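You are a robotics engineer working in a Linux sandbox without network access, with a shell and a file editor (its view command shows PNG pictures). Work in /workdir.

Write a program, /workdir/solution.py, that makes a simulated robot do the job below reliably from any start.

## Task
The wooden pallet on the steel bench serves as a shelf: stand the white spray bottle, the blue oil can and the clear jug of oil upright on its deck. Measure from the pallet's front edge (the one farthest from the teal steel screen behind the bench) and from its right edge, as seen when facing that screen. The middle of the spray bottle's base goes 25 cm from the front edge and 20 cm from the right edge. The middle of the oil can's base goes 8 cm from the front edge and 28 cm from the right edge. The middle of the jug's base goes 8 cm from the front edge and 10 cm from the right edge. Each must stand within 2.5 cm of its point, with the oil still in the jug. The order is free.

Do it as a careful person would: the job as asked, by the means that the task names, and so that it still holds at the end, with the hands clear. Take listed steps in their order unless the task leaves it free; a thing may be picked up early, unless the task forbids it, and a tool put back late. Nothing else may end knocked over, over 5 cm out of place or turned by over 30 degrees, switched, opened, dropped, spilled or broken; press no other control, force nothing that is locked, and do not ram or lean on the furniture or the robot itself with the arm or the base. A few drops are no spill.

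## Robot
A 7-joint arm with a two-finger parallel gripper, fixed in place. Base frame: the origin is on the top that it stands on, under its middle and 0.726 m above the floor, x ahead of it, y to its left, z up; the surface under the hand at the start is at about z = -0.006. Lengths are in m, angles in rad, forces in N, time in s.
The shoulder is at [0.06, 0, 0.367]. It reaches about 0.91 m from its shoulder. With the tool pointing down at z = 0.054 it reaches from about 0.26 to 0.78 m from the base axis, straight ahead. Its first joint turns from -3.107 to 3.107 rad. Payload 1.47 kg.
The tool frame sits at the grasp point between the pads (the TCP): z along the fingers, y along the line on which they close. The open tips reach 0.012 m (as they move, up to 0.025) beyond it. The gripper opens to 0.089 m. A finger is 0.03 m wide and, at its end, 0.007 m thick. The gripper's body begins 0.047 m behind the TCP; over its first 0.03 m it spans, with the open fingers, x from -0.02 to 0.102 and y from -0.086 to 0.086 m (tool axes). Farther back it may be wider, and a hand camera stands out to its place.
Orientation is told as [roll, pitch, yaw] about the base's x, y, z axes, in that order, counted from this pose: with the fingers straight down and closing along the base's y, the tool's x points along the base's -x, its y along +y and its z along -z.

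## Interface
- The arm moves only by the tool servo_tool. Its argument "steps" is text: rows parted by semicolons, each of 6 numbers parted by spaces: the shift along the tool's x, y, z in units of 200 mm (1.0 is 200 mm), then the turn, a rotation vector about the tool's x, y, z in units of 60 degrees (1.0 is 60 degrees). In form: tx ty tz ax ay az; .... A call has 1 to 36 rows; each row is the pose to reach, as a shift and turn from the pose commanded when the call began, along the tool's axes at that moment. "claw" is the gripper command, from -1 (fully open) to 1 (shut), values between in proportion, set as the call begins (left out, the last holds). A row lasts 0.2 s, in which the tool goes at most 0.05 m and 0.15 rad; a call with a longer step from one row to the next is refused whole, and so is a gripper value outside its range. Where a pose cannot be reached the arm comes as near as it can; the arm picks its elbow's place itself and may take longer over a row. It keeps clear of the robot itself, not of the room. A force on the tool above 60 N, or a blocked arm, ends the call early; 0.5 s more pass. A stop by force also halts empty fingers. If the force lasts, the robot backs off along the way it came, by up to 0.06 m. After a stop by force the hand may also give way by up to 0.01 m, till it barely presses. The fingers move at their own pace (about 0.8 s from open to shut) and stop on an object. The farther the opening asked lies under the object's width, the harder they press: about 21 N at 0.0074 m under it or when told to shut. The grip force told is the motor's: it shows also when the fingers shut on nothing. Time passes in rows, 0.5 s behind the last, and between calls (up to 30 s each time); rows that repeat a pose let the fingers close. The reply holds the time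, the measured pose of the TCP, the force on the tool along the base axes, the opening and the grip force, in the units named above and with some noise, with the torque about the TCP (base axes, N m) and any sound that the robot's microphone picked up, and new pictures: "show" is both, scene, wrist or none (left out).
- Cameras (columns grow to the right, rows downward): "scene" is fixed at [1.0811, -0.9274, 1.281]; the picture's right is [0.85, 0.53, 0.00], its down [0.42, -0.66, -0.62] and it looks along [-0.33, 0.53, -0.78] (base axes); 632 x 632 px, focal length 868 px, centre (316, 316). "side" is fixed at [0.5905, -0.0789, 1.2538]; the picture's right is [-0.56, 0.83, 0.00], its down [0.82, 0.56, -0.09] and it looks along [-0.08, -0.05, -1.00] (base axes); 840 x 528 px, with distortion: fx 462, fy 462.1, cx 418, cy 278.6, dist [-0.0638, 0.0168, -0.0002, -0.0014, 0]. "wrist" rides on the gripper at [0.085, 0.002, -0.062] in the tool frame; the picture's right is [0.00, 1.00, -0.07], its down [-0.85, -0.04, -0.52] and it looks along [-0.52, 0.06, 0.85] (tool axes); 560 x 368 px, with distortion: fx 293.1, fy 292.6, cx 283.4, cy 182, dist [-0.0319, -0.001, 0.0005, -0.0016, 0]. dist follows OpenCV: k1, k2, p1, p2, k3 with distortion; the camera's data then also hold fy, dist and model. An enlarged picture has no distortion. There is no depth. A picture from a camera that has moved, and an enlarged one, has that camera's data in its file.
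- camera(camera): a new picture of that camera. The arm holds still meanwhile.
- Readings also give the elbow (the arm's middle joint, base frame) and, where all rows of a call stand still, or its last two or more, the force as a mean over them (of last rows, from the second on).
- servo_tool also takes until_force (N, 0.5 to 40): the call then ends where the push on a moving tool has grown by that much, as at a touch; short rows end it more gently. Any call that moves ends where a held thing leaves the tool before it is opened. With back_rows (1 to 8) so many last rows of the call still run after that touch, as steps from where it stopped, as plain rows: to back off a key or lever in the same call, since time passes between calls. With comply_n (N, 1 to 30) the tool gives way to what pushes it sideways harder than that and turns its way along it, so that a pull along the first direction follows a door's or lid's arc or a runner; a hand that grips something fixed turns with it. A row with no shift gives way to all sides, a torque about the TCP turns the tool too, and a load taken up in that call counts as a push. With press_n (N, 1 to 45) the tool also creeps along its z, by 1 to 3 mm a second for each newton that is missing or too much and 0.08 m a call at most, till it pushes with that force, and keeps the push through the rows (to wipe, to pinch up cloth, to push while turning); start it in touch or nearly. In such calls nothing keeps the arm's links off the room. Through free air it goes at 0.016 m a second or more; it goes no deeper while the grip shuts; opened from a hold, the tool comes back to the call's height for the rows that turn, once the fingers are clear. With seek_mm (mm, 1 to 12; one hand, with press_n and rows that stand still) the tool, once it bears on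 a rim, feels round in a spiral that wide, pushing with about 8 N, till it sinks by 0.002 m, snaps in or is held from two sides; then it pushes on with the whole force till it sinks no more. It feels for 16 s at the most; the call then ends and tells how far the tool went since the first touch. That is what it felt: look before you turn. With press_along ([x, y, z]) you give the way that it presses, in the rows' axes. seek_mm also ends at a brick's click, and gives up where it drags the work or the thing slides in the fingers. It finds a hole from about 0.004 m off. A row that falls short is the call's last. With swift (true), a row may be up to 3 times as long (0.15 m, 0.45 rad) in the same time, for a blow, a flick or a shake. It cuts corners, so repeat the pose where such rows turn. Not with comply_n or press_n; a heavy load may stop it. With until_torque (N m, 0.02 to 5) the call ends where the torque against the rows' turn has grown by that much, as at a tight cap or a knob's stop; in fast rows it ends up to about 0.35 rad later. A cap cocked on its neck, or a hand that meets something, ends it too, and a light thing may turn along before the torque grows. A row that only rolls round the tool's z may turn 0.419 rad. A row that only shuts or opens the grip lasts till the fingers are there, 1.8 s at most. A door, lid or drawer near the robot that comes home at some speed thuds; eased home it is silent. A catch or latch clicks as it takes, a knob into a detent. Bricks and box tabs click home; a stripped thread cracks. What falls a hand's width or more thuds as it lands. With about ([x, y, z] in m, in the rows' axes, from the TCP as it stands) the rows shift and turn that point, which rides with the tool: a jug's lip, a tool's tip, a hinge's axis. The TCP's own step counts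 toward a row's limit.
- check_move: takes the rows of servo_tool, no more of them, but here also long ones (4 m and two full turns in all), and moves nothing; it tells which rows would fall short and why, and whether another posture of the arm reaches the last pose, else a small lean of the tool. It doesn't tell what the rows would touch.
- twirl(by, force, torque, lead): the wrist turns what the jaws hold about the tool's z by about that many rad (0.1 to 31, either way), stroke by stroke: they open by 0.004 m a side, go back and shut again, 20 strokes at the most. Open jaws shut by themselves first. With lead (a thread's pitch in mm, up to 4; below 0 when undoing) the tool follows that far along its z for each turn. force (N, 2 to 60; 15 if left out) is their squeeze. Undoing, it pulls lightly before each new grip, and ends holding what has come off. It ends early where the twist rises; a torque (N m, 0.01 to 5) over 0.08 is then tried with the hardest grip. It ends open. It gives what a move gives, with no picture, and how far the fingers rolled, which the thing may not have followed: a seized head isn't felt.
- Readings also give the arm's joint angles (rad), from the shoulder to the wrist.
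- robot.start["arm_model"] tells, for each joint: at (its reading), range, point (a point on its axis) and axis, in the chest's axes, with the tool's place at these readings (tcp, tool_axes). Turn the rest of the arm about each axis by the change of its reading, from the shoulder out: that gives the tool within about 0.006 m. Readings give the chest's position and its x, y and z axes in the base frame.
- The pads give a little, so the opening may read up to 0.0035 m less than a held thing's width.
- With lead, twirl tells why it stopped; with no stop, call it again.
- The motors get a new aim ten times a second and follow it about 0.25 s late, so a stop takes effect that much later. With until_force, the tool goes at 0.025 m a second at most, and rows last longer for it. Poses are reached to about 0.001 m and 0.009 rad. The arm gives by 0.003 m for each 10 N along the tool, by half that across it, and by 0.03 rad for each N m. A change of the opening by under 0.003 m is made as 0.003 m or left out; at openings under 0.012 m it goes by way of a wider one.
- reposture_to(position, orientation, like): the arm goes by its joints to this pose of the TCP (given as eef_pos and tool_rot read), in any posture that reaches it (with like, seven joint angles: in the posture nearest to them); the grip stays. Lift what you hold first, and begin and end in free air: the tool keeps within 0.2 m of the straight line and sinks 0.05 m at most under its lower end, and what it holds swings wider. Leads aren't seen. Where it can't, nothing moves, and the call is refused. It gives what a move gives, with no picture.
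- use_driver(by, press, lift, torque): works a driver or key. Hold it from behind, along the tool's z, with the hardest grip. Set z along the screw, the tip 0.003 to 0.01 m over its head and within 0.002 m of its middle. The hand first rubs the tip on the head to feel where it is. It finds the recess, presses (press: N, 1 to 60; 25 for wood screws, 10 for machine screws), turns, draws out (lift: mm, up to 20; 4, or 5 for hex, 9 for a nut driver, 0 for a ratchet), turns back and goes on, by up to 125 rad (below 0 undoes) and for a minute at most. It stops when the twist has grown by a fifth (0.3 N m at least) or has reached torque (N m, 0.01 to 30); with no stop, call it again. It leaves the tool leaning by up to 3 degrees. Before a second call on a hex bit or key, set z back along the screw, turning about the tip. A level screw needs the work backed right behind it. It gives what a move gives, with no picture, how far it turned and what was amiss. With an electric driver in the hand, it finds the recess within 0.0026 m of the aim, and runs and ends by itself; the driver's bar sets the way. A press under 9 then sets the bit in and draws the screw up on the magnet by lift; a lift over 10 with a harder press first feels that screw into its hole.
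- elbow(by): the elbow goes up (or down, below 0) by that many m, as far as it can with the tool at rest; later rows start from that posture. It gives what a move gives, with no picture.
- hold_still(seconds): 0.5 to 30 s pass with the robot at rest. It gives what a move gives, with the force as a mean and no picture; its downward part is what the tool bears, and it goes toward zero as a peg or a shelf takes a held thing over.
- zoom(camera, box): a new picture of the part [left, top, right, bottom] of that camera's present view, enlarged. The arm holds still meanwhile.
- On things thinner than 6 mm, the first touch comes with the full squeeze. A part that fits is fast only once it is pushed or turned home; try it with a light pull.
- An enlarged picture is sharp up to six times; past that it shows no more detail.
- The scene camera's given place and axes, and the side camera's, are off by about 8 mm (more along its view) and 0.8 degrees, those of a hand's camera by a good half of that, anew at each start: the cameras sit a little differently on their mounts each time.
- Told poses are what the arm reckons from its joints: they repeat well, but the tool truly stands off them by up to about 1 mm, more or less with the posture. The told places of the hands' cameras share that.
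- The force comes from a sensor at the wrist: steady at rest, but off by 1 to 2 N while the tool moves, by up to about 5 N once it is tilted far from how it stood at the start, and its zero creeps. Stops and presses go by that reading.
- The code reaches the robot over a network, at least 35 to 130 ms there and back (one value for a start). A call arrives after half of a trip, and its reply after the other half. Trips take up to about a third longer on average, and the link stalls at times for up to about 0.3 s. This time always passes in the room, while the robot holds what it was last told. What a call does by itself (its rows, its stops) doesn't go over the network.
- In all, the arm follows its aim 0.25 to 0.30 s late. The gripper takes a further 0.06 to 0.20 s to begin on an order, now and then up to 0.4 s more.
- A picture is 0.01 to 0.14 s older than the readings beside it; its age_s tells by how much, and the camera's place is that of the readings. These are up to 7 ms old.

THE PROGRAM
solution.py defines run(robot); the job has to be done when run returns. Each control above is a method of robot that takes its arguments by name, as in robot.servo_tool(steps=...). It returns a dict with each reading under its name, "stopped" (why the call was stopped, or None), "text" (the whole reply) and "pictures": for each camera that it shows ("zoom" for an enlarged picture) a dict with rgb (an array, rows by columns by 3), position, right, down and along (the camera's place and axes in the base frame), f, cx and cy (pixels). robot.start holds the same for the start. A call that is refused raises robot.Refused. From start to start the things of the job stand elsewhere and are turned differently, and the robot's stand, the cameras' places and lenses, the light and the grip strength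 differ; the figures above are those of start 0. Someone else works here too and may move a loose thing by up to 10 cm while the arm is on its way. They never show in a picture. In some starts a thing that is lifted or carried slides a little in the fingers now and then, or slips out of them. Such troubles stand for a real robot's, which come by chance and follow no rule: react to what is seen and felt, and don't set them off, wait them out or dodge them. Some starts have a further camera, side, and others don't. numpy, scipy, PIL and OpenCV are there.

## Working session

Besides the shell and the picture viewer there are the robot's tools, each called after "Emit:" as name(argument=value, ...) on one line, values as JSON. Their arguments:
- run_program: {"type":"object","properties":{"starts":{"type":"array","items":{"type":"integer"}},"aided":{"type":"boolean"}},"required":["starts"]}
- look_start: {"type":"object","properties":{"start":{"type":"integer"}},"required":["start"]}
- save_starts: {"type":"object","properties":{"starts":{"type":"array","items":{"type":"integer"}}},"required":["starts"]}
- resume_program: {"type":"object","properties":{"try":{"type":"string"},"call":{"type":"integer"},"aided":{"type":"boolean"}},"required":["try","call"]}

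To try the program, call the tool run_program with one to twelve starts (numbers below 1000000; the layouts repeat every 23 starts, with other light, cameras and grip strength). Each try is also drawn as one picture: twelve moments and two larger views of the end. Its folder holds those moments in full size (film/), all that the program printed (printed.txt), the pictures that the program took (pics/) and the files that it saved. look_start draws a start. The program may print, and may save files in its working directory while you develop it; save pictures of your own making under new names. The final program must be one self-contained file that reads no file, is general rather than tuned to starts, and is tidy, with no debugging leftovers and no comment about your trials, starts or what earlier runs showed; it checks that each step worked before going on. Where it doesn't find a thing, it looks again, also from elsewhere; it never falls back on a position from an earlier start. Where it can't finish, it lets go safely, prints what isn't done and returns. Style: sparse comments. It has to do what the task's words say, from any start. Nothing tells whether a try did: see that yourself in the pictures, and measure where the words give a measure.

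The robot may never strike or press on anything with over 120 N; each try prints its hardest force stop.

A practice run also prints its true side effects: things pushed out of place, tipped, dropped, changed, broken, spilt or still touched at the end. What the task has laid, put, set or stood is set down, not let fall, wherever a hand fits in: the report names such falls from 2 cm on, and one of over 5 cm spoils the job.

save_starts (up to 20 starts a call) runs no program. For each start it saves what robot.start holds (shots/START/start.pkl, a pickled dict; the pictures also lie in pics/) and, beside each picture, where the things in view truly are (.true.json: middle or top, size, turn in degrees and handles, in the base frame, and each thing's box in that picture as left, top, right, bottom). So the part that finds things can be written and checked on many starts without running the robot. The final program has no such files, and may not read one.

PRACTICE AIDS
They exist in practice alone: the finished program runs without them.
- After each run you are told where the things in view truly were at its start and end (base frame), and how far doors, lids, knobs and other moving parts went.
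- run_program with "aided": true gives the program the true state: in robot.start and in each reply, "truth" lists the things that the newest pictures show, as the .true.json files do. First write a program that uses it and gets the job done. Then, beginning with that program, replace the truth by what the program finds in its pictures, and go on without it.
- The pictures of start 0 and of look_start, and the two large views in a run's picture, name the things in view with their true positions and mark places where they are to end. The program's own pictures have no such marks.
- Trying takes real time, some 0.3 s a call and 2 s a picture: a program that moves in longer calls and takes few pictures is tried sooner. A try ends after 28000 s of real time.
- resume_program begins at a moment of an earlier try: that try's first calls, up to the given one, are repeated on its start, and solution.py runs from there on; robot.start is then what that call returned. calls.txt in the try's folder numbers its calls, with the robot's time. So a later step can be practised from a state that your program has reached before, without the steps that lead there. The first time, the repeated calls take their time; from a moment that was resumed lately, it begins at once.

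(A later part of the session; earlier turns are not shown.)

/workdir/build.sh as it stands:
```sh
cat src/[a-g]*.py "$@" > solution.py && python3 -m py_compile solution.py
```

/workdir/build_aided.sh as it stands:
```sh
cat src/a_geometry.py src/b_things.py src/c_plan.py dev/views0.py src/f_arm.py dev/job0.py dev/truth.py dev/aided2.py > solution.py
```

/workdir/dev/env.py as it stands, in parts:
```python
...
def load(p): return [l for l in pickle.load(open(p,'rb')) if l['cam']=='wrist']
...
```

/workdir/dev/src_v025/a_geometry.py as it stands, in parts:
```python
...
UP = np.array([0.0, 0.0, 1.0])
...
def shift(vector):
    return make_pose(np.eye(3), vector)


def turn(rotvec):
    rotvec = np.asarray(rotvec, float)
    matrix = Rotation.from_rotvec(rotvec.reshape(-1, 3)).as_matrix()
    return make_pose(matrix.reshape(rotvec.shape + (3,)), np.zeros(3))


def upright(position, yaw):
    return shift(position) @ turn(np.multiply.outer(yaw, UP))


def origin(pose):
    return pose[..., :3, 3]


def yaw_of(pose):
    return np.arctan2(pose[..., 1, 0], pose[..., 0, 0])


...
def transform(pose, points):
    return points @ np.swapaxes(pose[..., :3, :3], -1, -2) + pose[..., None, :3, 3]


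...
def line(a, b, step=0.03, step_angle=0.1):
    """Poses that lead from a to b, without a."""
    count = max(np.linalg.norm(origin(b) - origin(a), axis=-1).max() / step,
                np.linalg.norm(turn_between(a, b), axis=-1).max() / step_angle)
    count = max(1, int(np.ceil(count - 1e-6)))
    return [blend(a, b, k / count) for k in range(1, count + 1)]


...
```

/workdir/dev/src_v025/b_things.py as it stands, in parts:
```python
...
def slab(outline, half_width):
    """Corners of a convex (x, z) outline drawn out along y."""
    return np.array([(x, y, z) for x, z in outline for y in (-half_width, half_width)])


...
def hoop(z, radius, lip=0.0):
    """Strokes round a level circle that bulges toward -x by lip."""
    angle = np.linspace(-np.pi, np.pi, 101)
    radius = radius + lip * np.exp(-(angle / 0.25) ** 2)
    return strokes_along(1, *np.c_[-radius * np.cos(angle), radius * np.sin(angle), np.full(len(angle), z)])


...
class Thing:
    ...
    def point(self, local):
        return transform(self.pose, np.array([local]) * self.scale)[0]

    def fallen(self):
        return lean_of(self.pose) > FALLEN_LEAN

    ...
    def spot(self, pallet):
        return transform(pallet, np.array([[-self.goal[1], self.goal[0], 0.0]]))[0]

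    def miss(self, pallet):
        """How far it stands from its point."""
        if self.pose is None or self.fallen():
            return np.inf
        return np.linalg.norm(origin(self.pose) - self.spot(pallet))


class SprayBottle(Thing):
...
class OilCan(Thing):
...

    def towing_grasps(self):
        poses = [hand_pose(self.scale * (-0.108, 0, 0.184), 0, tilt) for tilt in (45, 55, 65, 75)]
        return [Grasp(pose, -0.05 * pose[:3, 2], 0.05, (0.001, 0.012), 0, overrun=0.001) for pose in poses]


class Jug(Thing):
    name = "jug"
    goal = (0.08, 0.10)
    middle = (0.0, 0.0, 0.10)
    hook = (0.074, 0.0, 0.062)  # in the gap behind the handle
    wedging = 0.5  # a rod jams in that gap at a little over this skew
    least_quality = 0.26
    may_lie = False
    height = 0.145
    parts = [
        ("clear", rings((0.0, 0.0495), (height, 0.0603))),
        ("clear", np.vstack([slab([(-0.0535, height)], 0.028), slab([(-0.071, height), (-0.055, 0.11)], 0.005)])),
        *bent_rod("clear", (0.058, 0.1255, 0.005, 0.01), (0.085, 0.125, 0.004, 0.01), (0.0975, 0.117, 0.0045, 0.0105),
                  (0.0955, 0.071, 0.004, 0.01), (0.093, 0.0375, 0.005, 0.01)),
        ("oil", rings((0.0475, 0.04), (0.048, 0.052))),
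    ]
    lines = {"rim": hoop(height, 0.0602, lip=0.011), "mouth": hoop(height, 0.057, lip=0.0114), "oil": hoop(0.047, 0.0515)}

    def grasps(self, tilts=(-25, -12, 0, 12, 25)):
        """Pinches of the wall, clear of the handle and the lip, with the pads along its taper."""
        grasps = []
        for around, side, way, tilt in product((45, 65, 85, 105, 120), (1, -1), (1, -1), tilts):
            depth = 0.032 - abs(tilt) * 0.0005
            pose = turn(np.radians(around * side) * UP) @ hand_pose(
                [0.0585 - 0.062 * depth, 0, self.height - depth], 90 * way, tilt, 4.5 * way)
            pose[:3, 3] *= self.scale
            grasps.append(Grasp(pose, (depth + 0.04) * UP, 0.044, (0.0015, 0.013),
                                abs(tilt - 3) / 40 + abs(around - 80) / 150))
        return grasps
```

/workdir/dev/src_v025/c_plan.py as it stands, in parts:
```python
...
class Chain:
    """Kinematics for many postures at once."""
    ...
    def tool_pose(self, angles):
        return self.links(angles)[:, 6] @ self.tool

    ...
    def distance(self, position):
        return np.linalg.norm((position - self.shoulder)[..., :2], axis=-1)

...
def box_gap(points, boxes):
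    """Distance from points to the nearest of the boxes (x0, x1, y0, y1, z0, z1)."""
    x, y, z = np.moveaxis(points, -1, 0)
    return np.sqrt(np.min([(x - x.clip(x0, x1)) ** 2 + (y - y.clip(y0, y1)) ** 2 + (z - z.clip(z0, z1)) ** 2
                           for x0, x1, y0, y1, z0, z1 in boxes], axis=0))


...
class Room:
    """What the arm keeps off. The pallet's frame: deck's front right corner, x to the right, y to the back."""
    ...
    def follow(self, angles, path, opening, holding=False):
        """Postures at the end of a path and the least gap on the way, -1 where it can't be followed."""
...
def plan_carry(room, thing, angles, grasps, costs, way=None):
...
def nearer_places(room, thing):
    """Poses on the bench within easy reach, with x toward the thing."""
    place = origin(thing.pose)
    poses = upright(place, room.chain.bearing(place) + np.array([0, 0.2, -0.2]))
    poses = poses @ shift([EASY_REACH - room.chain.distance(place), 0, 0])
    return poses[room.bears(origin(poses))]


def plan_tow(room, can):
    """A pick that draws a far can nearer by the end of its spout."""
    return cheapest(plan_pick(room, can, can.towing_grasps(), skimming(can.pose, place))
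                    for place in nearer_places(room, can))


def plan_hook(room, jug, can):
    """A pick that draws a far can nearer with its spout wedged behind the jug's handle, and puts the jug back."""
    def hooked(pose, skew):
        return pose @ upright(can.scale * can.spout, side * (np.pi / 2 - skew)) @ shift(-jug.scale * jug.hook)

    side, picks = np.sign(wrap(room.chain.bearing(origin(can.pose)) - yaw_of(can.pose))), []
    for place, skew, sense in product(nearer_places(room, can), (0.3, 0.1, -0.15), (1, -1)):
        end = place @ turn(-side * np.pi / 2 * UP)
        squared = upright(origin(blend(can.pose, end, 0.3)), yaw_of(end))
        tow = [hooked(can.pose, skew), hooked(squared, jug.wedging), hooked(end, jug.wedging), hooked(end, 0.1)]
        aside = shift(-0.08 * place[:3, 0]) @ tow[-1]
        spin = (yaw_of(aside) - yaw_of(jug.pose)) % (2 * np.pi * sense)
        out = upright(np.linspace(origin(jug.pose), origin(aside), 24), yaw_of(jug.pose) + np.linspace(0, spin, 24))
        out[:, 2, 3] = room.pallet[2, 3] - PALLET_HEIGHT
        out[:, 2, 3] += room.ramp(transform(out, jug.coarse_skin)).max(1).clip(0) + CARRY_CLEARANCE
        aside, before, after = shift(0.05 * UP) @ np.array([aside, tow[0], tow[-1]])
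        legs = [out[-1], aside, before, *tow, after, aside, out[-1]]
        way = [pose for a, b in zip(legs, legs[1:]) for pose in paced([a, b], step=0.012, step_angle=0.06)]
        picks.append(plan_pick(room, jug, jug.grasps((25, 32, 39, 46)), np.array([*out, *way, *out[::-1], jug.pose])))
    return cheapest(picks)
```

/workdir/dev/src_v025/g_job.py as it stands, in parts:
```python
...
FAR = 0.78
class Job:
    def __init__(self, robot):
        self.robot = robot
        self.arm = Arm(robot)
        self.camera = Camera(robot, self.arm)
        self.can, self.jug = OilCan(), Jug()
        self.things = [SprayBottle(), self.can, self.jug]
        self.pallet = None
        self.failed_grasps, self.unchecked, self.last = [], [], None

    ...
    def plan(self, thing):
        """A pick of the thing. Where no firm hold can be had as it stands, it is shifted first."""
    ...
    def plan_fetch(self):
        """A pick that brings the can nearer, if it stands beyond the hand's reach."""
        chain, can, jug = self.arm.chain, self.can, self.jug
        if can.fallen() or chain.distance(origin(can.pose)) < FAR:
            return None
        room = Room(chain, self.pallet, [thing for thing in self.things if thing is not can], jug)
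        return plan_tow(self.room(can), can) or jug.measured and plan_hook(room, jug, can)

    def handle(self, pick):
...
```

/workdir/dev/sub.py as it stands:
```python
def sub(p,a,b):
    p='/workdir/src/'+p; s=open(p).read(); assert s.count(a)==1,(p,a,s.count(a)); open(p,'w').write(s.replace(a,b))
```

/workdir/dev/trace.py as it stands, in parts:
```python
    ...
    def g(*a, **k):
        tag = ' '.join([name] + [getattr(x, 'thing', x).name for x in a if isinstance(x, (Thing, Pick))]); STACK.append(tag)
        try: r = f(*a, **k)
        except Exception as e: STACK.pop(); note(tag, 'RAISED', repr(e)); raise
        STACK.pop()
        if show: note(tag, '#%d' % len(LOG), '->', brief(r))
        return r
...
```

```bash
cd /workdir && python3 - <<'E'
exec(open('dev/sub.py').read())
s=open('src/c_plan.py').read()
a,b=s.index('def plan_tow('),s.index('def plan_hook(')
open('src/c_plan.py','w').write(s[:a]+s[b:])
s=open('src/b_things.py').read()
a,b=s.index('\n    def towing_grasps'),s.index('\n\nclass Jug')
open('src/b_things.py','w').write(s[:a]+s[b:])
sub('g_job.py','''        if can.fallen() or chain.distance(origin(can.pose)) < FAR:
            return None
        room = Room(chain, self.pallet, [thing for thing in self.things if thing is not can], jug)
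        return plan_tow(self.room(can), can) or jug.measured and plan_hook(room, jug, can)
''','''        if can.fallen() or chain.distance(origin(can.pose)) < FAR or not jug.measured:
            return None
        return plan_hook(Room(chain, self.pallet, [self.bottle, jug], jug), jug, can)
''')
sub('g_job.py','''        self.can, self.jug = OilCan(), Jug()
        self.things = [SprayBottle(), self.can, self.jug]
''','''        self.things = self.bottle, self.can, self.jug = SprayBottle(), OilCan(), Jug()
''')
sub('c_plan.py','(0.3, 0.1, -0.15), (1, -1)','(0.5, 0.3, 0.1, -0.15), (1, -1)')
E
cat > dev/tmix.py <<'E'
import pickle,json,time,sys
exec(''.join(open(f).read() for f in sorted(__import__('glob').glob('/workdir/src/[a-g]*.py'))))
np.set_printoptions(precision=2,suppress=True,linewidth=190)
L=pickle.load(open('/workdir/dev/layouts.pkl','rb')); ch=Chain(pickle.load(open('/workdir/shots/0/start.pkl','rb')))
class A: chain=ch
def mix(seed):
    r=np.random.default_rng(seed); job=Job.__new__(Job); job.arm=A; job.things=job.bottle,job.can,job.jug=SprayBottle(),OilCan(),Jug(); job.failed_grasps=[]
    pal,ps=L[r.integers(23)]; ip=np.linalg.inv(pal)
    while 1:
        base=upright(origin(ip)+r.normal(0,[.02,.02,0]),yaw_of(np.linalg.inv(L[r.integers(23)][0]))+r.normal(0,.04))
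        job.pallet=P=np.linalg.inv(base)
        for t,(p,sc) in zip(job.things,ps):
            a=r.uniform(0,7); t.pose=P@upright(origin(ip@p)+.11*np.sqrt(r.random())*np.array([np.cos(a),np.sin(a),0]),yaw_of(ip@p)+r.normal(0,.08)); t.scale=sc
        ok=max(ch.distance(t.spot(P)) for t in job.things)<.9 and base[0,3]*0+box_gap(transform(base,np.array([[x,y,.05] for x in(-.13,.142) for y in (-.12,.222)])),[Room.DECK]).min()>0.0
        for t in job.things:
            sk=transform(t.pose,t.coarse_skin*t.scale); l=origin(base@t.pose)
            ok=ok and l[1]>-.335 and .19<ch.distance(origin(t.pose))<.94 and job.room(t).gap(sk,True).min()>.012 and box_gap(transform(base,sk),[Room.DECK]).min()>.006
        if ok: return job
def play(job,out):
    for n in range(10):
        todo=[t for t in job.things if t.miss(job.pallet)>.001]
        if not todo: return True
        for t in job.things: t.measured=True
        for t in todo:
            p=job.plan(t)
            if p: break
            out.append(t.name[:3]+':-')
        if not p: return False
        t.tries+=1; g=p.grasp; out.append('%s:%.1f%s%s'%(t.name[:3],p.cost,'' if g.firm else 'w','' if p.way is None else 'S' if p.thing is t else 'H'))
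        if p.thing is not t:
            pl=nearer_places(p.room,t)[0]; t.pose=pl@turn(-1.2*UP); continue
        if p.way is not None: t.pose=p.way[-1]; continue
        tool=t.pose@g.pose; before=t.pose@shift(g.back_off)@g.pose
        q,gap=p.room.follow(p.posture[None],line(ch.tool_pose(p.posture[None])[0],before)+line(before,tool),g.opening)
        c=plan_carry(p.room,t,q,[g],np.zeros(1))
        if not c: out.append('NOCARRY'); job.failed_grasps.append(g); continue
        t.pose=c.down@np.linalg.inv(g.pose)
    return False
if __name__=='__main__':
  for seed in eval(sys.argv[1]):
    job=mix(seed); ip=np.linalg.inv(job.pallet); out=[]; t0=time.time()
    d=' '.join(['base %s %.0f'%(origin(ip)[:2],np.degrees(yaw_of(ip)))]+['%s d%.2f'%(origin(ip@t.pose)[:2],ch.distance(origin(t.pose))) for t in job.things])
    ok=play(job,out); print(seed,'OK' if ok else 'FAIL',*out,'%.0fs'%(time.time()-t0),'' if ok else d,flush=True)
E
export OMP_NUM_THREADS=1; (timeout 560 python3 dev/tmix.py 'range(0,200,2)' > /tmp/m0.txt 2>&1 & timeout 560 python3 dev/tmix.py 'range(1,200,2)' > /tmp/m1.txt 2>&1; wait); cat /tmp/m0.txt /tmp/m1.txt | wc -l; cat /tmp/m0.txt /tmp/m1.txt | grep -E 'FAIL|w |H|:-|NOCARRY|Error' | sort -n
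```

```text
46
0 OK spr:1.4 oil:2.1H oil:4.5 jug:0.6 53s 
7 OK spr:1.1 oil:1.8H oil:2.7 jug:1.0 69s 
18 OK spr:1.2 oil:1.7H oil:2.4 jug:1.2 65s 
23 OK spr:1.2 oil:2.0H oil:2.4 jug:1.2 42s 
34 OK spr:1.2 oil:2.2H oil:2.7 jug:1.3 67s 
```

```bash
cd /workdir && sh build.sh && awk 'length>120{print FILENAME": "FNR": "length": "$0}' src/*.py; python3 - <<'E'
import ast,re,collections
s=open('solution.py').read(); t=ast.parse(s)
words=collections.Counter(re.findall(r'\w+',s))
for n in ast.walk(t):
    names=[]
    if isinstance(n,(ast.FunctionDef,ast.ClassDef)): names=[n.name]
    elif isinstance(n,(ast.Import,ast.ImportFrom)): names=[a.asname or a.name for a in n.names]
    elif isinstance(n,ast.Name) and isinstance(n.ctx,ast.Store): names=[n.id]
    elif isinstance(n,ast.Attribute) and isinstance(n.ctx,ast.Store): names=[n.attr]
    for k in names:
        if words[k]<2: print('unused',k)
for f in ast.walk(t):
    if isinstance(f,ast.FunctionDef):
        st={n.id for n in ast.walk(f) if isinstance(n,ast.Name) and isinstance(n.ctx,ast.Store)}|{a.arg for a in f.args.args}
        ld={n.id for n in ast.walk(f) if isinstance(n,ast.Name) and isinstance(n.ctx,ast.Load)}
        if st-ld-{'_','self'}: print(f.name,st-ld)
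E
```

```text
src/a_geometry.py: 94: 121:     places = np.interp(np.cumsum(speeds) / speeds.sum() * lengths.sum(), np.r_[0, np.cumsum(lengths)], range(len(poses)))
src/b_things.py: 129: 126:         ("white", np.vstack([slab([(-0.042, 0.248), (-0.043, 0.267), (0.027, 0.265), (0.037, 0.236), (-0.015, 0.241)], 0.012),
src/b_things.py: 201: 122:     lines = {"rim": hoop(height, 0.0602, lip=0.011), "mouth": hoop(height, 0.057, lip=0.0114), "oil": hoop(0.047, 0.0515)}
src/c_plan.py: 363: 121:     ranked = [k for n, k in enumerate(ranked) if np.sum(index[ranked[:n]] == index[k]) < 2][:60 if way is None else None]
src/e1_calibrate.py: 28: 121:         i, j = np.array([(best.queryIdx, best.trainIdx) for best, second in cv2.BFMatcher().knnMatch(looks_a, looks_b, 2)
src/g_job.py: 283: 122:                 print(f"Not done: the {thing.name} " + ("wasn't found." if thing.pose is None else "isn't on its point."))
```

```bash
cd /workdir && python3 - <<'E'
exec(open('dev/sub.py').read())
sub('a_geometry.py','''    places = np.interp(np.cumsum(speeds) / speeds.sum() * lengths.sum(), np.r_[0, np.cumsum(lengths)], range(len(poses)))
''','''    covered = np.cumsum(speeds) / speeds.sum() * lengths.sum()
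    places = np.interp(covered, np.r_[0, np.cumsum(lengths)], range(len(poses)))
''')
sub('b_things.py','''        ("white", np.vstack([slab([(-0.042, 0.248), (-0.043, 0.267), (0.027, 0.265), (0.037, 0.236), (-0.015, 0.241)], 0.012),
                             slab([(-0.041, 0.244), (-0.042, 0.27), (0.0235, 0.27), (0.04, 0.234)], 0.0075)])),
''','''        ("white", np.vstack([
            slab([(-0.042, 0.248), (-0.043, 0.267), (0.027, 0.265), (0.037, 0.236), (-0.015, 0.241)], 0.012),
            slab([(-0.041, 0.244), (-0.042, 0.27), (0.0235, 0.27), (0.04, 0.234)], 0.0075)])),
''')
sub('b_things.py','''    lines = {"rim": hoop(height, 0.0602, lip=0.011), "mouth": hoop(height, 0.057, lip=0.0114), "oil": hoop(0.047, 0.0515)}
''','''    lines = {"rim": hoop(height, 0.0602, lip=0.011), "mouth": hoop(height, 0.057, lip=0.0114),
             "oil": hoop(0.047, 0.0515)}
''')
sub('c_plan.py','''index[k]) < 2][:60 if way is None else None]
''','''index[k]) < 2]
    if way is None:
        ranked = ranked[:60]
''')
sub('e1_calibrate.py','''        i, j = np.array([(best.queryIdx, best.trainIdx) for best, second in cv2.BFMatcher().knnMatch(looks_a, looks_b, 2)
''','''        matches = cv2.BFMatcher().knnMatch(looks_a, looks_b, 2)
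        i, j = np.array([(best.queryIdx, best.trainIdx) for best, second in matches
''')
sub('g_job.py','''            else:
                print(f"Not done: the {thing.name} " + ("wasn't found." if thing.pose is None else "isn't on its point."))
''','''            elif thing.pose is None:
                print(f"Not done: the {thing.name} wasn't found.")
            else:
                print(f"Not done: the {thing.name} doesn't stand on its point.")
''')
E
sh build.sh dev/trace.py; python3 -c "
print([2300+k for k in (0,2,3,4,5,6,7,8,9,10,11,12)])"
```

```text
[2300, 2302, 2303, 2304, 2305, 2306, 2307, 2308, 2309, 2310, 2311, 2312]
```

Emit:
run_program(starts=[2300,2302,2303,2304,2305,2306,2307,2308,2309,2310,2311])

```text
start 2300: the program ran to its end; ended at 264 s after 130 calls; force stops 0; side effects: none; picture: runs/026_start2300/film.png
truly, at the start (base frame, m): spray bottle middle [0.574, -0.081, 0.129], turned -176.0 degrees; front of the pallet top [0.626, -0.413, 0.124], turned -180.0 degrees; oil can middle [0.883, 0.036, 0.08], turned -93.0 degrees; oil jug middle [0.27, 0.058, 0.067], turned 178.0 degrees; spray bottle trigger middle [0.611, -0.078, 0.219], turned to -0.0 degrees (shut 0.0, open 20.0)
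truly, at the end (base frame, m): spray bottle middle [0.613, -0.478, 0.259], turned 152.0 degrees; front of the pallet top [0.626, -0.413, 0.124], turned -180.0 degrees; oil can middle [0.703, -0.285, 0.21], turned -119.0 degrees; oil jug middle [0.499, -0.297, 0.197], turned 128.0 degrees; spray bottle trigger middle [0.646, -0.495, 0.349], turned to -0.0 degrees (shut 0.0, open 20.0); lined carton near flap middle [0.944, -0.208, 0.269], turned to 186.0 degrees (shut 0.0, open 186.0); lined carton right flap middle [0.814, -0.446, 0.231], turned to 256.0 degrees (shut 0.0, open 256.0); paper wrapper middle [0.873, -0.315, 0.159], its own corners [[0.827, -0.332, 0.161], [0.92, -0.317, 0.161], [0.921, -0.298, 0.154], [0.825, -0.306, 0.154]], 29% lying open; paper wrapper middle [0.872, -0.298, 0.139], its own corners [[0.918, -0.281, 0.143], [0.824, -0.294, 0.143], [0.825, -0.318, 0.132], [0.921, -0.306, 0.134]], 30% lying open; paper wrapper middle [0.877, -0.344, 0.16], its own corners [[0.924, -0.329, 0.165], [0.83, -0.341, 0.164], [0.83, -0.361, 0.152], [0.925, -0.352, 0.152]], 28% lying open; paper wrapper middle [0.875, -0.332, 0.139], its own corners [[0.829, -0.35, 0.144], [0.923, -0.337, 0.144], [0.922, -0.314, 0.132], [0.827, -0.326, 0.134]], 29% lying open; paper wrapper middle [0.878, -0.36, 0.139], its own corners [[0.925, -0.343, 0.144], [0.83, -0.355, 0.143], [0.832, -0.379, 0.132], [0.927, -0.367, 0.134]], 28% lying open; paper wrapper middle [0.883, -0.406, 0.16], its own corners [[0.837, -0.423, 0.162], [0.93, -0.408, 0.162], [0.93, -0.389, 0.154], [0.834, -0.398, 0.154]], 28% lying open; paper wrapper middle [0.882, -0.392, 0.139], its own corners [[0.835, -0.409, 0.145], [0.93, -0.396, 0.144], [0.929, -0.375, 0.132], [0.833, -0.386, 0.132]], 29% lying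 open; loose paper wrapper middle [0.714, -0.171, 0.003], its own corners [[0.759, -0.149, -0.001], [0.665, -0.17, -0.002], [0.672, -0.204, -0.006], [0.766, -0.183, -0.004]], 38% lying open; paper wrapper middle [0.887, -0.436, 0.16], its own corners [[0.934, -0.419, 0.163], [0.84, -0.432, 0.162], [0.84, -0.452, 0.15], [0.935, -0.444, 0.151]], 29% lying open
truly, parts that move: spray bottle trigger turns from 0 (shut) to 20 (open) degrees: -0 at the start, -0 to -0 on the way, -0 at the end; lined carton right flap turns from 0 (shut) to 256 (open) degrees: 256 at the start, 256 to 256 on the way, 256 at the end; lined carton near flap turns from 0 (shut) to 186 (open) degrees: 186 at the start, 186 to 186 on the way, 186 at the end; waste carton right flap turns from 0 (shut) to 174 (open) degrees: 174 at the start, 174 to 174 on the way, 174 at the end
The spray bottle stands 1 mm from its point.
The oil can stands 1 mm from its point.
The jug stands 2 mm from its point.

start 2302: the program ran to its end; ended at 340 s after 161 calls; force stops 0; side effects: none; picture: runs/026_start2302/film.png
truly, at the start (base frame, m): spray bottle middle [0.341, 0.104, 0.126], turned -141.0 degrees; front of the pallet top [0.85, 0.146, 0.121], turned -142.0 degrees; oil can middle [0.618, 0.358, 0.084], turned -49.0 degrees; oil jug middle [0.327, 0.324, 0.064], turned -140.0 degrees; spray bottle trigger middle [0.369, 0.126, 0.216], turned to -0.0 degrees (shut 0.0, open 20.0); flapped carton left flap middle [0.441, -0.232, 0.12], turned to 130.0 degrees (shut 0.0, open 130.0); rusty steel sleeve middle [0.532, -0.112, 0.084], turned -143.0 degrees; steel sleeve middle [0.541, -0.063, 0.082], turned -157.0 degrees; steel sleeve middle [0.515, -0.085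, 0.058], turned 8.0 degrees; steel sleeve middle [0.499, -0.112, 0.057], turned 62.0 degrees; steel sleeve middle [0.539, -0.005, 0.066], turned 8.0 degrees; steel sleeve middle [0.541, -0.053, 0.06], turned -20.0 degrees; steel sleeve middle [0.461, -0.069, 0.045], turned 67.0 degrees; steel sleeve middle [0.592, -0.052, 0.072], turned -94.0 degrees; steel sleeve middle [0.531, 0.022, 0.061], turned 62.0 degrees; steel sleeve middle [0.503, -0.038, 0.042], turned -118.0 degrees
truly, at the end (base frame, m): spray bottle middle [0.881, 0.084, 0.256], turned 130.0 degrees; front of the pallet top [0.85, 0.146, 0.121], turned -142.0 degrees; oil can middle [0.836, 0.241, 0.214], turned 89.0 degrees; oil jug middle [0.682, 0.154, 0.194], turned -160.0 degrees; lined carton right flap middle [1.018, 0.236, 0.228], turned to 256.0 degrees (shut 0.0, open 256.0); paper wrapper middle [0.983, 0.376, 0.157], its own corners [[0.957, 0.333, 0.158], [1.022, 0.402, 0.158], [1.01, 0.418, 0.151], [0.94, 0.352, 0.151]], 29% lying open; paper wrapper middle [1.005, 0.355, 0.157], its own corners [[1.032, 0.396, 0.162], [0.965, 0.328, 0.162], [0.978, 0.312, 0.149], [1.047, 0.378, 0.149]], 28% lying open; lined carton near flap middle [0.973, 0.503, 0.266], turned to 186.0 degrees (shut 0.0, open 186.0); paper wrapper middle [1.015, 0.343, 0.137], its own corners [[1.041, 0.386, 0.141], [0.975, 0.317, 0.141], [0.991, 0.3, 0.129], [1.058, 0.368, 0.131]], 28% lying open; paper wrapper middle [1.047, 0.31, 0.157], its own corners [[1.022, 0.268, 0.159], [1.085, 0.337, 0.159], [1.074, 0.353, 0.152], [1.004, 0.286, 0.151]], 28% lying open; paper wrapper middle [1.038, 0.32, 0.137], its own corners [[1.012, 0.278, 0.142], [1.078, 0.347, 0.142], [1.064, 0.362, 0.129], [0.996, 0.295, 0.129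]], 29% lying open; paper wrapper middle [1.069, 0.289, 0.157], its own corners [[1.095, 0.331, 0.16], [1.03, 0.263, 0.16], [1.042, 0.247, 0.147], [1.111, 0.312, 0.149]], 29% lying open; loose paper wrapper middle [0.77, 0.39, 0.0], its own corners [[0.791, 0.435, -0.004], [0.73, 0.361, -0.005], [0.757, 0.339, -0.009], [0.818, 0.413, -0.006]], 38% lying open; paper wrapper middle [1.082, 0.275, 0.137], its own corners [[1.054, 0.234, 0.142], [1.121, 0.302, 0.142], [1.107, 0.318, 0.129], [1.039, 0.25, 0.13]], 28% lying open; paper wrapper middle [1.073, 0.425, 0.157], its own corners [[1.101, 0.465, 0.164], [1.035, 0.397, 0.163], [1.046, 0.384, 0.147], [1.114, 0.451, 0.15]], 28% lying open; paper wrapper middle [1.043, 0.459, 0.137], its own corners [[1.069, 0.502, 0.139], [1.003, 0.433, 0.139], [1.019, 0.414, 0.13], [1.086, 0.483, 0.134]], 29% lying open
truly, parts that move: spray bottle trigger turns from 0 (shut) to 20 (open) degrees: -0 at the start, -0 to -0 on the way, -0 at the end; flapped carton left flap turns from 0 (shut) to 130 (open) degrees: 130 at the start, 130 to 130 on the way, 130 at the end; flapped carton near flap turns from 0 (shut) to 186 (open) degrees: 186 at the start, 186 to 186 on the way, 186 at the end; lined carton right flap turns from 0 (shut) to 256 (open) degrees: 256 at the start, 256 to 256 on the way, 256 at the end; lined carton near flap turns from 0 (shut) to 186 (open) degrees: 186 at the start, 186 to 186 on the way, 186 at the end
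The spray bottle stands 1 mm from its point.
The oil can stands 1 mm from its point.
The jug stands 3 mm from its point.

start 2303: the program ran to its end; ended at 267 s after 129 calls; force stops 0; side effects: none; picture: runs/026_start2303/film.png
truly, at the start (base frame, m): spray bottle middle [0.394, 0.345, 0.126], turned -131.0 degrees; front of the pallet top [0.763, 0.256, 0.121], turned -131.0 degrees; oil can middle [0.517, 0.531, 0.08], turned -46.0 degrees; oil jug middle [0.173, 0.292, 0.064], turned -133.0 degrees; spray bottle trigger middle [0.418, 0.373, 0.217], turned to -0.0 degrees (shut 0.0, open 20.0); steel sleeve middle [0.456, 0.057, 0.061], turned 76.0 degrees; steel sleeve middle [0.47, 0.033, 0.067], turned 23.0 degrees
truly, at the end (base frame, m): spray bottle middle [0.804, 0.204, 0.256], turned -147.0 degrees; front of the pallet top [0.763, 0.256, 0.121], turned -131.0 degrees; oil can middle [0.713, 0.398, 0.21], turned -63.0 degrees; oil jug middle [0.594, 0.237, 0.194], turned -177.0 degrees; spray bottle trigger middle [0.834, 0.224, 0.347], turned to -0.0 degrees (shut 0.0, open 20.0); lined carton right flap middle [0.91, 0.376, 0.228], turned to 256.0 degrees (shut 0.0, open 256.0); paper wrapper middle [0.849, 0.507, 0.157], its own corners [[0.832, 0.461, 0.158], [0.882, 0.54, 0.158], [0.868, 0.554, 0.151], [0.811, 0.476, 0.151]], 29% lying open; lined carton near flap middle [0.815, 0.63, 0.266], turned to 186.0 degrees (shut 0.0, open 186.0); paper wrapper middle [0.836, 0.516, 0.137], its own corners [[0.854, 0.563, 0.141], [0.802, 0.483, 0.14], [0.82, 0.469, 0.13], [0.874, 0.549, 0.131]], 30% lying open; paper wrapper middle [0.874, 0.491, 0.157], its own corners [[0.893, 0.536, 0.162], [0.841, 0.457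, 0.162], [0.857, 0.444, 0.149], [0.912, 0.522, 0.149]], 28% lying open; paper wrapper middle [0.864, 0.497, 0.137], its own corners [[0.847, 0.45, 0.141], [0.9, 0.53, 0.141], [0.881, 0.544, 0.129], [0.827, 0.464, 0.131]], 29% lying open; paper wrapper middle [0.887, 0.481, 0.137], its own corners [[0.905, 0.528, 0.141], [0.852, 0.448, 0.141], [0.871, 0.434, 0.13], [0.924, 0.514, 0.131]], 28% lying open; paper wrapper middle [0.925, 0.455, 0.157], its own corners [[0.908, 0.408, 0.159], [0.957, 0.489, 0.159], [0.943, 0.502, 0.152], [0.887, 0.423, 0.151]], 28% lying open; paper wrapper middle [0.914, 0.463, 0.137], its own corners [[0.896, 0.417, 0.142], [0.948, 0.497, 0.142], [0.931, 0.509, 0.129], [0.877, 0.43, 0.13]], 29% lying open; loose paper wrapper middle [0.637, 0.48, 0.001], its own corners [[0.65, 0.529, -0.004], [0.604, 0.444, -0.005], [0.634, 0.427, -0.009], [0.68, 0.512, -0.006]], 38% lying open; paper wrapper middle [0.95, 0.439, 0.157], its own corners [[0.968, 0.485, 0.161], [0.917, 0.405, 0.16], [0.932, 0.392, 0.147], [0.987, 0.469, 0.149]], 29% lying open
truly, parts that move: spray bottle trigger turns from 0 (shut) to 20 (open) degrees: -0 at the start, -0 to -0 on the way, -0 at the end; flapped carton left flap turns from 0 (shut) to 130 (open) degrees: 130 at the start, 130 to 130 on the way, 130 at the end; flapped carton right flap turns from 0 (shut) to 178 (open) degrees: 178 at the start, 178 to 178 on the way, 178 at the end; lined carton near flap turns from 0 (shut) to 186 (open) degrees: 186 at the start, 186 to 186 on the way, 186 at the end; lined carton right flap turns from 0 (shut) to 256 (open) degrees: 256 at the start, 256 to 256 on the way, 256 at the end
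The spray bottle stands 1 mm from its point.
The oil can stands 1 mm from its point.
The jug stands 2 mm from its point.

start 2304: the program ran to its end; ended at 272 s after 136 calls; force stops 0; side effects: none; picture: runs/026_start2304/film.png
truly, at the start (base frame, m): spray bottle middle [0.608, 0.256, 0.127], turned -138.0 degrees; front of the pallet top [0.866, 0.166, 0.122], turned -141.0 degrees; oil can middle [0.533, 0.384, 0.09], turned -49.0 degrees; oil jug middle [0.239, 0.054, 0.065], turned -136.0 degrees; spray bottle trigger middle [0.636, 0.281, 0.217], turned to -0.0 degrees (shut 0.0, open 20.0); flapped carton near flap middle [0.293, -0.151, 0.086], turned to 186.0 degrees (shut 0.0, open 186.0); steel sleeve middle [0.573, -0.003, 0.046], turned 9.0 degrees; steel sleeve middle [0.556, -0.059, 0.058], turned 4.0 degrees; rusty steel sleeve middle [0.574, -0.087, 0.085], turned 159.0 degrees; steel sleeve middle [0.587, -0.057, 0.059], turned -50.0 degrees; steel sleeve middle [0.62, -0.068, 0.083], turned 145.0 degrees; steel sleeve middle [0.535, -0.029, 0.01], turned -86.0 degrees; flapped carton left flap middle [0.461, -0.217, 0.121], turned to 130.0 degrees (shut 0.0, open 130.0)
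truly, at the end (base frame, m): spray bottle middle [0.896, 0.108, 0.257], turned -140.0 degrees; front of the pallet top [0.866, 0.166, 0.122], turned -141.0 degrees; oil can middle [0.844, 0.316, 0.22], turned -80.0 degrees; oil jug middle [0.707, 0.158, 0.195], turned -95.0 degrees; spray bottle trigger middle [0.924, 0.132, 0.347], turned to -0.0 degrees (shut 0.0, open 20.0); lined carton right flap middle [1.033, 0.257, 0.229], turned to 256.0 degrees (shut 0.0, open 256.0); lined carton near flap middle [0.985, 0.524, 0.267], turned to 186.0 degrees (shut 0.0, open 186.0); paper wrapper middle [0.997, 0.397, 0.157], its own corners [[0.971, 0.354, 0.159], [1.035, 0.424, 0.159], [1.023, 0.44, 0.152], [0.954, 0.373, 0.152]], 29% lying open; paper wrapper middle [0.986, 0.409, 0.137], its own corners [[1.011, 0.451, 0.141], [0.945, 0.382, 0.141], [0.961, 0.364, 0.13], [1.028, 0.433, 0.132]], 30% lying open; paper wrapper middle [1.018, 0.376, 0.158], its own corners [[1.045, 0.418, 0.163], [0.979, 0.349, 0.162], [0.992, 0.333, 0.15], [1.061, 0.4, 0.15]], 28% lying open; paper wrapper middle [1.01, 0.384, 0.137], its own corners [[0.984, 0.342, 0.142], [1.05, 0.411, 0.142], [1.034, 0.428, 0.13], [0.967, 0.359, 0.132]], 29% lying open; paper wrapper middle [1.029, 0.365, 0.137], its own corners [[1.055, 0.407, 0.142], [0.989, 0.338, 0.141], [1.005, 0.321, 0.13], [1.072, 0.39, 0.132]], 28% lying open; paper wrapper middle [1.062, 0.332, 0.158], its own corners [[1.036, 0.289, 0.16], [1.099, 0.359, 0.16], [1.088, 0.375, 0.152], [1.019, 0.308, 0.152]], 28% lying open; paper wrapper middle [1.052, 0.342, 0.137], its own corners [[1.026, 0.3, 0.143], [1.092, 0.369, 0.142], [1.078, 0.384, 0.13], [1.01, 0.316, 0.13]], 29% lying open; loose paper wrapper middle [0.783, 0.409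, 0.001], its own corners [[0.804, 0.454, -0.003], [0.744, 0.379, -0.004], [0.771, 0.358, -0.008], [0.831, 0.433, -0.006]], 38% lying open; paper wrapper middle [1.083, 0.311, 0.158], its own corners [[1.109, 0.353, 0.161], [1.044, 0.284, 0.16], [1.057, 0.269, 0.148], [1.126, 0.335, 0.149]], 29% lying open
truly, parts that move: spray bottle trigger turns from 0 (shut) to 20 (open) degrees: -0 at the start, -0 to -0 on the way, -0 at the end; flapped carton near flap turns from 0 (shut) to 186 (open) degrees: 186 at the start, 186 to 186 on the way, 186 at the end; flapped carton left flap turns from 0 (shut) to 130 (open) degrees: 130 at the start, 130 to 130 on the way, 130 at the end; flapped carton right flap turns from 0 (shut) to 178 (open) degrees: 178 at the start, 178 to 178 on the way, 178 at the end; lined carton right flap turns from 0 (shut) to 256 (open) degrees: 256 at the start, 256 to 256 on the way, 256 at the end; lined carton near flap turns from 0 (shut) to 186 (open) degrees: 186 at the start, 186 to 186 on the way, 186 at the end
The spray bottle stands 2 mm from its point.
The oil can stands 1 mm from its point.
The jug stands 3 mm from its point.

start 2305: the program ran to its end; ended at 302 s after 150 calls; force stops 0; side effects: none; picture: runs/026_start2305/film.png
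truly, at the start (base frame, m): spray bottle middle [0.358, 0.137, 0.126], turned 179.0 degrees; front of the pallet top [0.689, -0.38, 0.121], turned 180.0 degrees; oil can middle [0.717, 0.028, 0.085], turned -88.0 degrees; oil jug middle [0.242, 0.008, 0.063], turned -178.0 degrees; spray bottle trigger middle [0.395, 0.136, 0.216], turned to -0.0 degrees (shut 0.0, open 20.0); steel sleeve middle [0.408, -0.325, 0.06], turned -8.0 degrees; steel sleeve middle [0.385, -0.342, 0.066], turned -61.0 degrees; steel sleeve middle [0.331, -0.364, 0.081], turned 134.0 degrees; rusty steel sleeve middle [0.282, -0.373, 0.083], turned 147.0 degrees
truly, at the end (base frame, m): spray bottle middle [0.677, -0.447, 0.256], turned 148.0 degrees; front of the pallet top [0.689, -0.38, 0.121], turned 180.0 degrees; oil can middle [0.772, -0.252, 0.215], turned -125.0 degrees; oil jug middle [0.559, -0.271, 0.193], turned 164.0 degrees; spray bottle trigger middle [0.708, -0.466, 0.346], turned to -0.0 degrees (shut 0.0, open 20.0); lined carton right flap middle [0.876, -0.416, 0.228], turned to 256.0 degrees (shut 0.0, open 256.0); paper wrapper middle [0.937, -0.285, 0.156], its own corners [[0.89, -0.302, 0.158], [0.983, -0.288, 0.158], [0.985, -0.269, 0.15], [0.889, -0.276, 0.15]], 29% lying open; lined carton near flap middle [1.009, -0.179, 0.266], turned to 186.0 degrees (shut 0.0, open 186.0); paper wrapper middle [0.936, -0.269, 0.136], its own corners [[0.982, -0.253, 0.14], [0.888, -0.264, 0.14], [0.889, -0.288, 0.129], [0.985, -0.277, 0.13]], 30% lying open; paper wrapper middle [0.94, -0.315, 0.157], its own corners [[0.987, -0.3, 0.161], [0.893, -0.311, 0.161], [0.893, -0.331, 0.149], [0.988, -0.323, 0.148]], 28% lying open; paper wrapper middle [0.939, -0.303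, 0.136], its own corners [[0.892, -0.32, 0.14], [0.987, -0.309, 0.14], [0.986, -0.285, 0.128], [0.89, -0.296, 0.131]], 29% lying open; paper wrapper middle [0.942, -0.33, 0.136], its own corners [[0.989, -0.314, 0.14], [0.894, -0.325, 0.14], [0.895, -0.349, 0.129], [0.99, -0.338, 0.131]], 28% lying open; paper wrapper middle [0.946, -0.376, 0.156], its own corners [[0.899, -0.393, 0.159], [0.992, -0.379, 0.158], [0.993, -0.36, 0.151], [0.897, -0.368, 0.151]], 28% lying open; paper wrapper middle [0.945, -0.363, 0.136], its own corners [[0.898, -0.379, 0.142], [0.993, -0.367, 0.141], [0.992, -0.346, 0.129], [0.896, -0.356, 0.129]], 29% lying open; loose paper wrapper middle [0.78, -0.14, 0.0], its own corners [[0.825, -0.118, -0.005], [0.731, -0.138, -0.005], [0.738, -0.172, -0.009], [0.832, -0.152, -0.007]], 38% lying open; paper wrapper middle [0.949, -0.406, 0.156], its own corners [[0.996, -0.39, 0.16], [0.902, -0.402, 0.159], [0.902, -0.422, 0.146], [0.997, -0.415, 0.148]], 29% lying open
truly, parts that move: spray bottle trigger turns from 0 (shut) to 20 (open) degrees: -0 at the start, -0 to -0 on the way, -0 at the end; lined carton right flap turns from 0 (shut) to 256 (open) degrees: 256 at the start, 256 to 256 on the way, 256 at the end; lined carton near flap turns from 0 (shut) to 186 (open) degrees: 186 at the start, 186 to 186 on the way, 186 at the end; flapped carton left flap turns from 0 (shut) to 130 (open) degrees: 130 at the start, 130 to 130 on the way, 130 at the end; flapped carton right flap turns from 0 (shut) to 178 (open) degrees: 178 at the start, 178 to 178 on the way, 178 at the end; flapped carton near flap turns from 0 (shut) to 186 (open) degrees: 186 at the start, 186 to 186 on the way, 186 at the end
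The spray bottle stands 1 mm from its point.
The oil can stands 1 mm from its point.
The jug stands 2 mm from its point.

start 2306: the program ran to its end; ended at 421 s after 203 calls; force stops 0; side effects: none; picture: runs/026_start2306/film.png
truly, at the start (base frame, m): spray bottle middle [0.531, 0.063, 0.13], turned 179.0 degrees; front of the pallet top [0.854, -0.343, 0.125], turned -179.0 degrees; oil can middle [0.674, 0.073, 0.085], turned -93.0 degrees; oil jug middle [0.343, -0.072, 0.068], turned 180.0 degrees; spray bottle trigger middle [0.567, 0.063, 0.221], turned to -0.0 degrees (shut 0.0, open 20.0); flapped carton near flap middle [0.208, -0.241, 0.089], turned to 186.0 degrees (shut 0.0, open 186.0)
truly, at the end (base frame, m): spray bottle middle [0.843, -0.408, 0.26], turned -168.0 degrees; front of the pallet top [0.854, -0.343, 0.125], turned -179.0 degrees; oil can middle [0.927, -0.212, 0.215], turned -123.0 degrees; oil jug middle [0.724, -0.25, 0.198], turned -142.0 degrees; spray bottle trigger middle [0.878, -0.401, 0.351], turned to -0.0 degrees (shut 0.0, open 20.0); lined carton right flap middle [1.042, -0.373, 0.233], turned to 256.0 degrees (shut 0.0, open 256.0); paper wrapper middle [1.1, -0.241, 0.161], its own corners [[1.053, -0.259, 0.162], [1.146, -0.243, 0.162], [1.147, -0.223, 0.155], [1.051, -0.233, 0.155]], 29% lying open; lined carton near flap middle [1.169, -0.133, 0.27], turned to 186.0 degrees (shut 0.0, open 186.0); paper wrapper middle [1.098, -0.224, 0.141], its own corners [[1.144, -0.207, 0.145], [1.05, -0.221, 0.144], [1.052, -0.244, 0.134], [1.147, -0.231, 0.135]], 30% lying open; paper wrapper middle [1.104, -0.27, 0.162], its own corners [[1.15, -0.254, 0.166], [1.056, -0.268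, 0.166], [1.057, -0.288, 0.153], [1.152, -0.277, 0.153]], 28% lying open; paper wrapper middle [1.102, -0.258, 0.141], its own corners [[1.056, -0.276, 0.145], [1.15, -0.263, 0.145], [1.148, -0.239, 0.133], [1.053, -0.252, 0.135]], 29% lying open; paper wrapper middle [1.106, -0.286, 0.141], its own corners [[1.152, -0.268, 0.145], [1.058, -0.282, 0.145], [1.059, -0.306, 0.134], [1.155, -0.292, 0.135]], 28% lying open; paper wrapper middle [1.111, -0.332, 0.161], its own corners [[1.065, -0.35, 0.163], [1.158, -0.333, 0.163], [1.158, -0.314, 0.156], [1.062, -0.324, 0.156]], 28% lying open; loose paper wrapper middle [0.939, -0.1, 0.005], its own corners [[0.983, -0.077, 0.0], [0.889, -0.099, -0.001], [0.897, -0.133, -0.004], [0.991, -0.111, -0.002]], 38% lying open; paper wrapper middle [1.11, -0.318, 0.141], its own corners [[1.063, -0.336, 0.147], [1.158, -0.321, 0.146], [1.156, -0.3, 0.133], [1.061, -0.313, 0.134]], 29% lying open; paper wrapper middle [1.115, -0.361, 0.161], its own corners [[1.162, -0.344, 0.165], [1.068, -0.359, 0.164], [1.068, -0.379, 0.151], [1.163, -0.369, 0.153]], 29% lying open
truly, parts that move: spray bottle trigger turns from 0 (shut) to 20 (open) degrees: -0 at the start, -0 to -0 on the way, -0 at the end; flapped carton near flap turns from 0 (shut) to 186 (open) degrees: 186 at the start, 186 to 186 on the way, 186 at the end; lined carton near flap turns from 0 (shut) to 186 (open) degrees: 186 at the start, 186 to 186 on the way, 186 at the end; lined carton right flap turns from 0 (shut) to 256 (open) degrees: 256 at the start, 256 to 256 on the way, 256 at the end; flapped carton left flap turns from 0 (shut) to 130 (open) degrees: 130 at the start, 130 to 130 on the way, 130 at the end
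The spray bottle stands 0 mm from its point.
The oil can stands 4 mm from its point.
The jug stands 1 mm from its point.

start 2307: the program ran to its end; ended at 416 s after 215 calls; force stops 0; side effects: none; picture: runs/026_start2307/film.png
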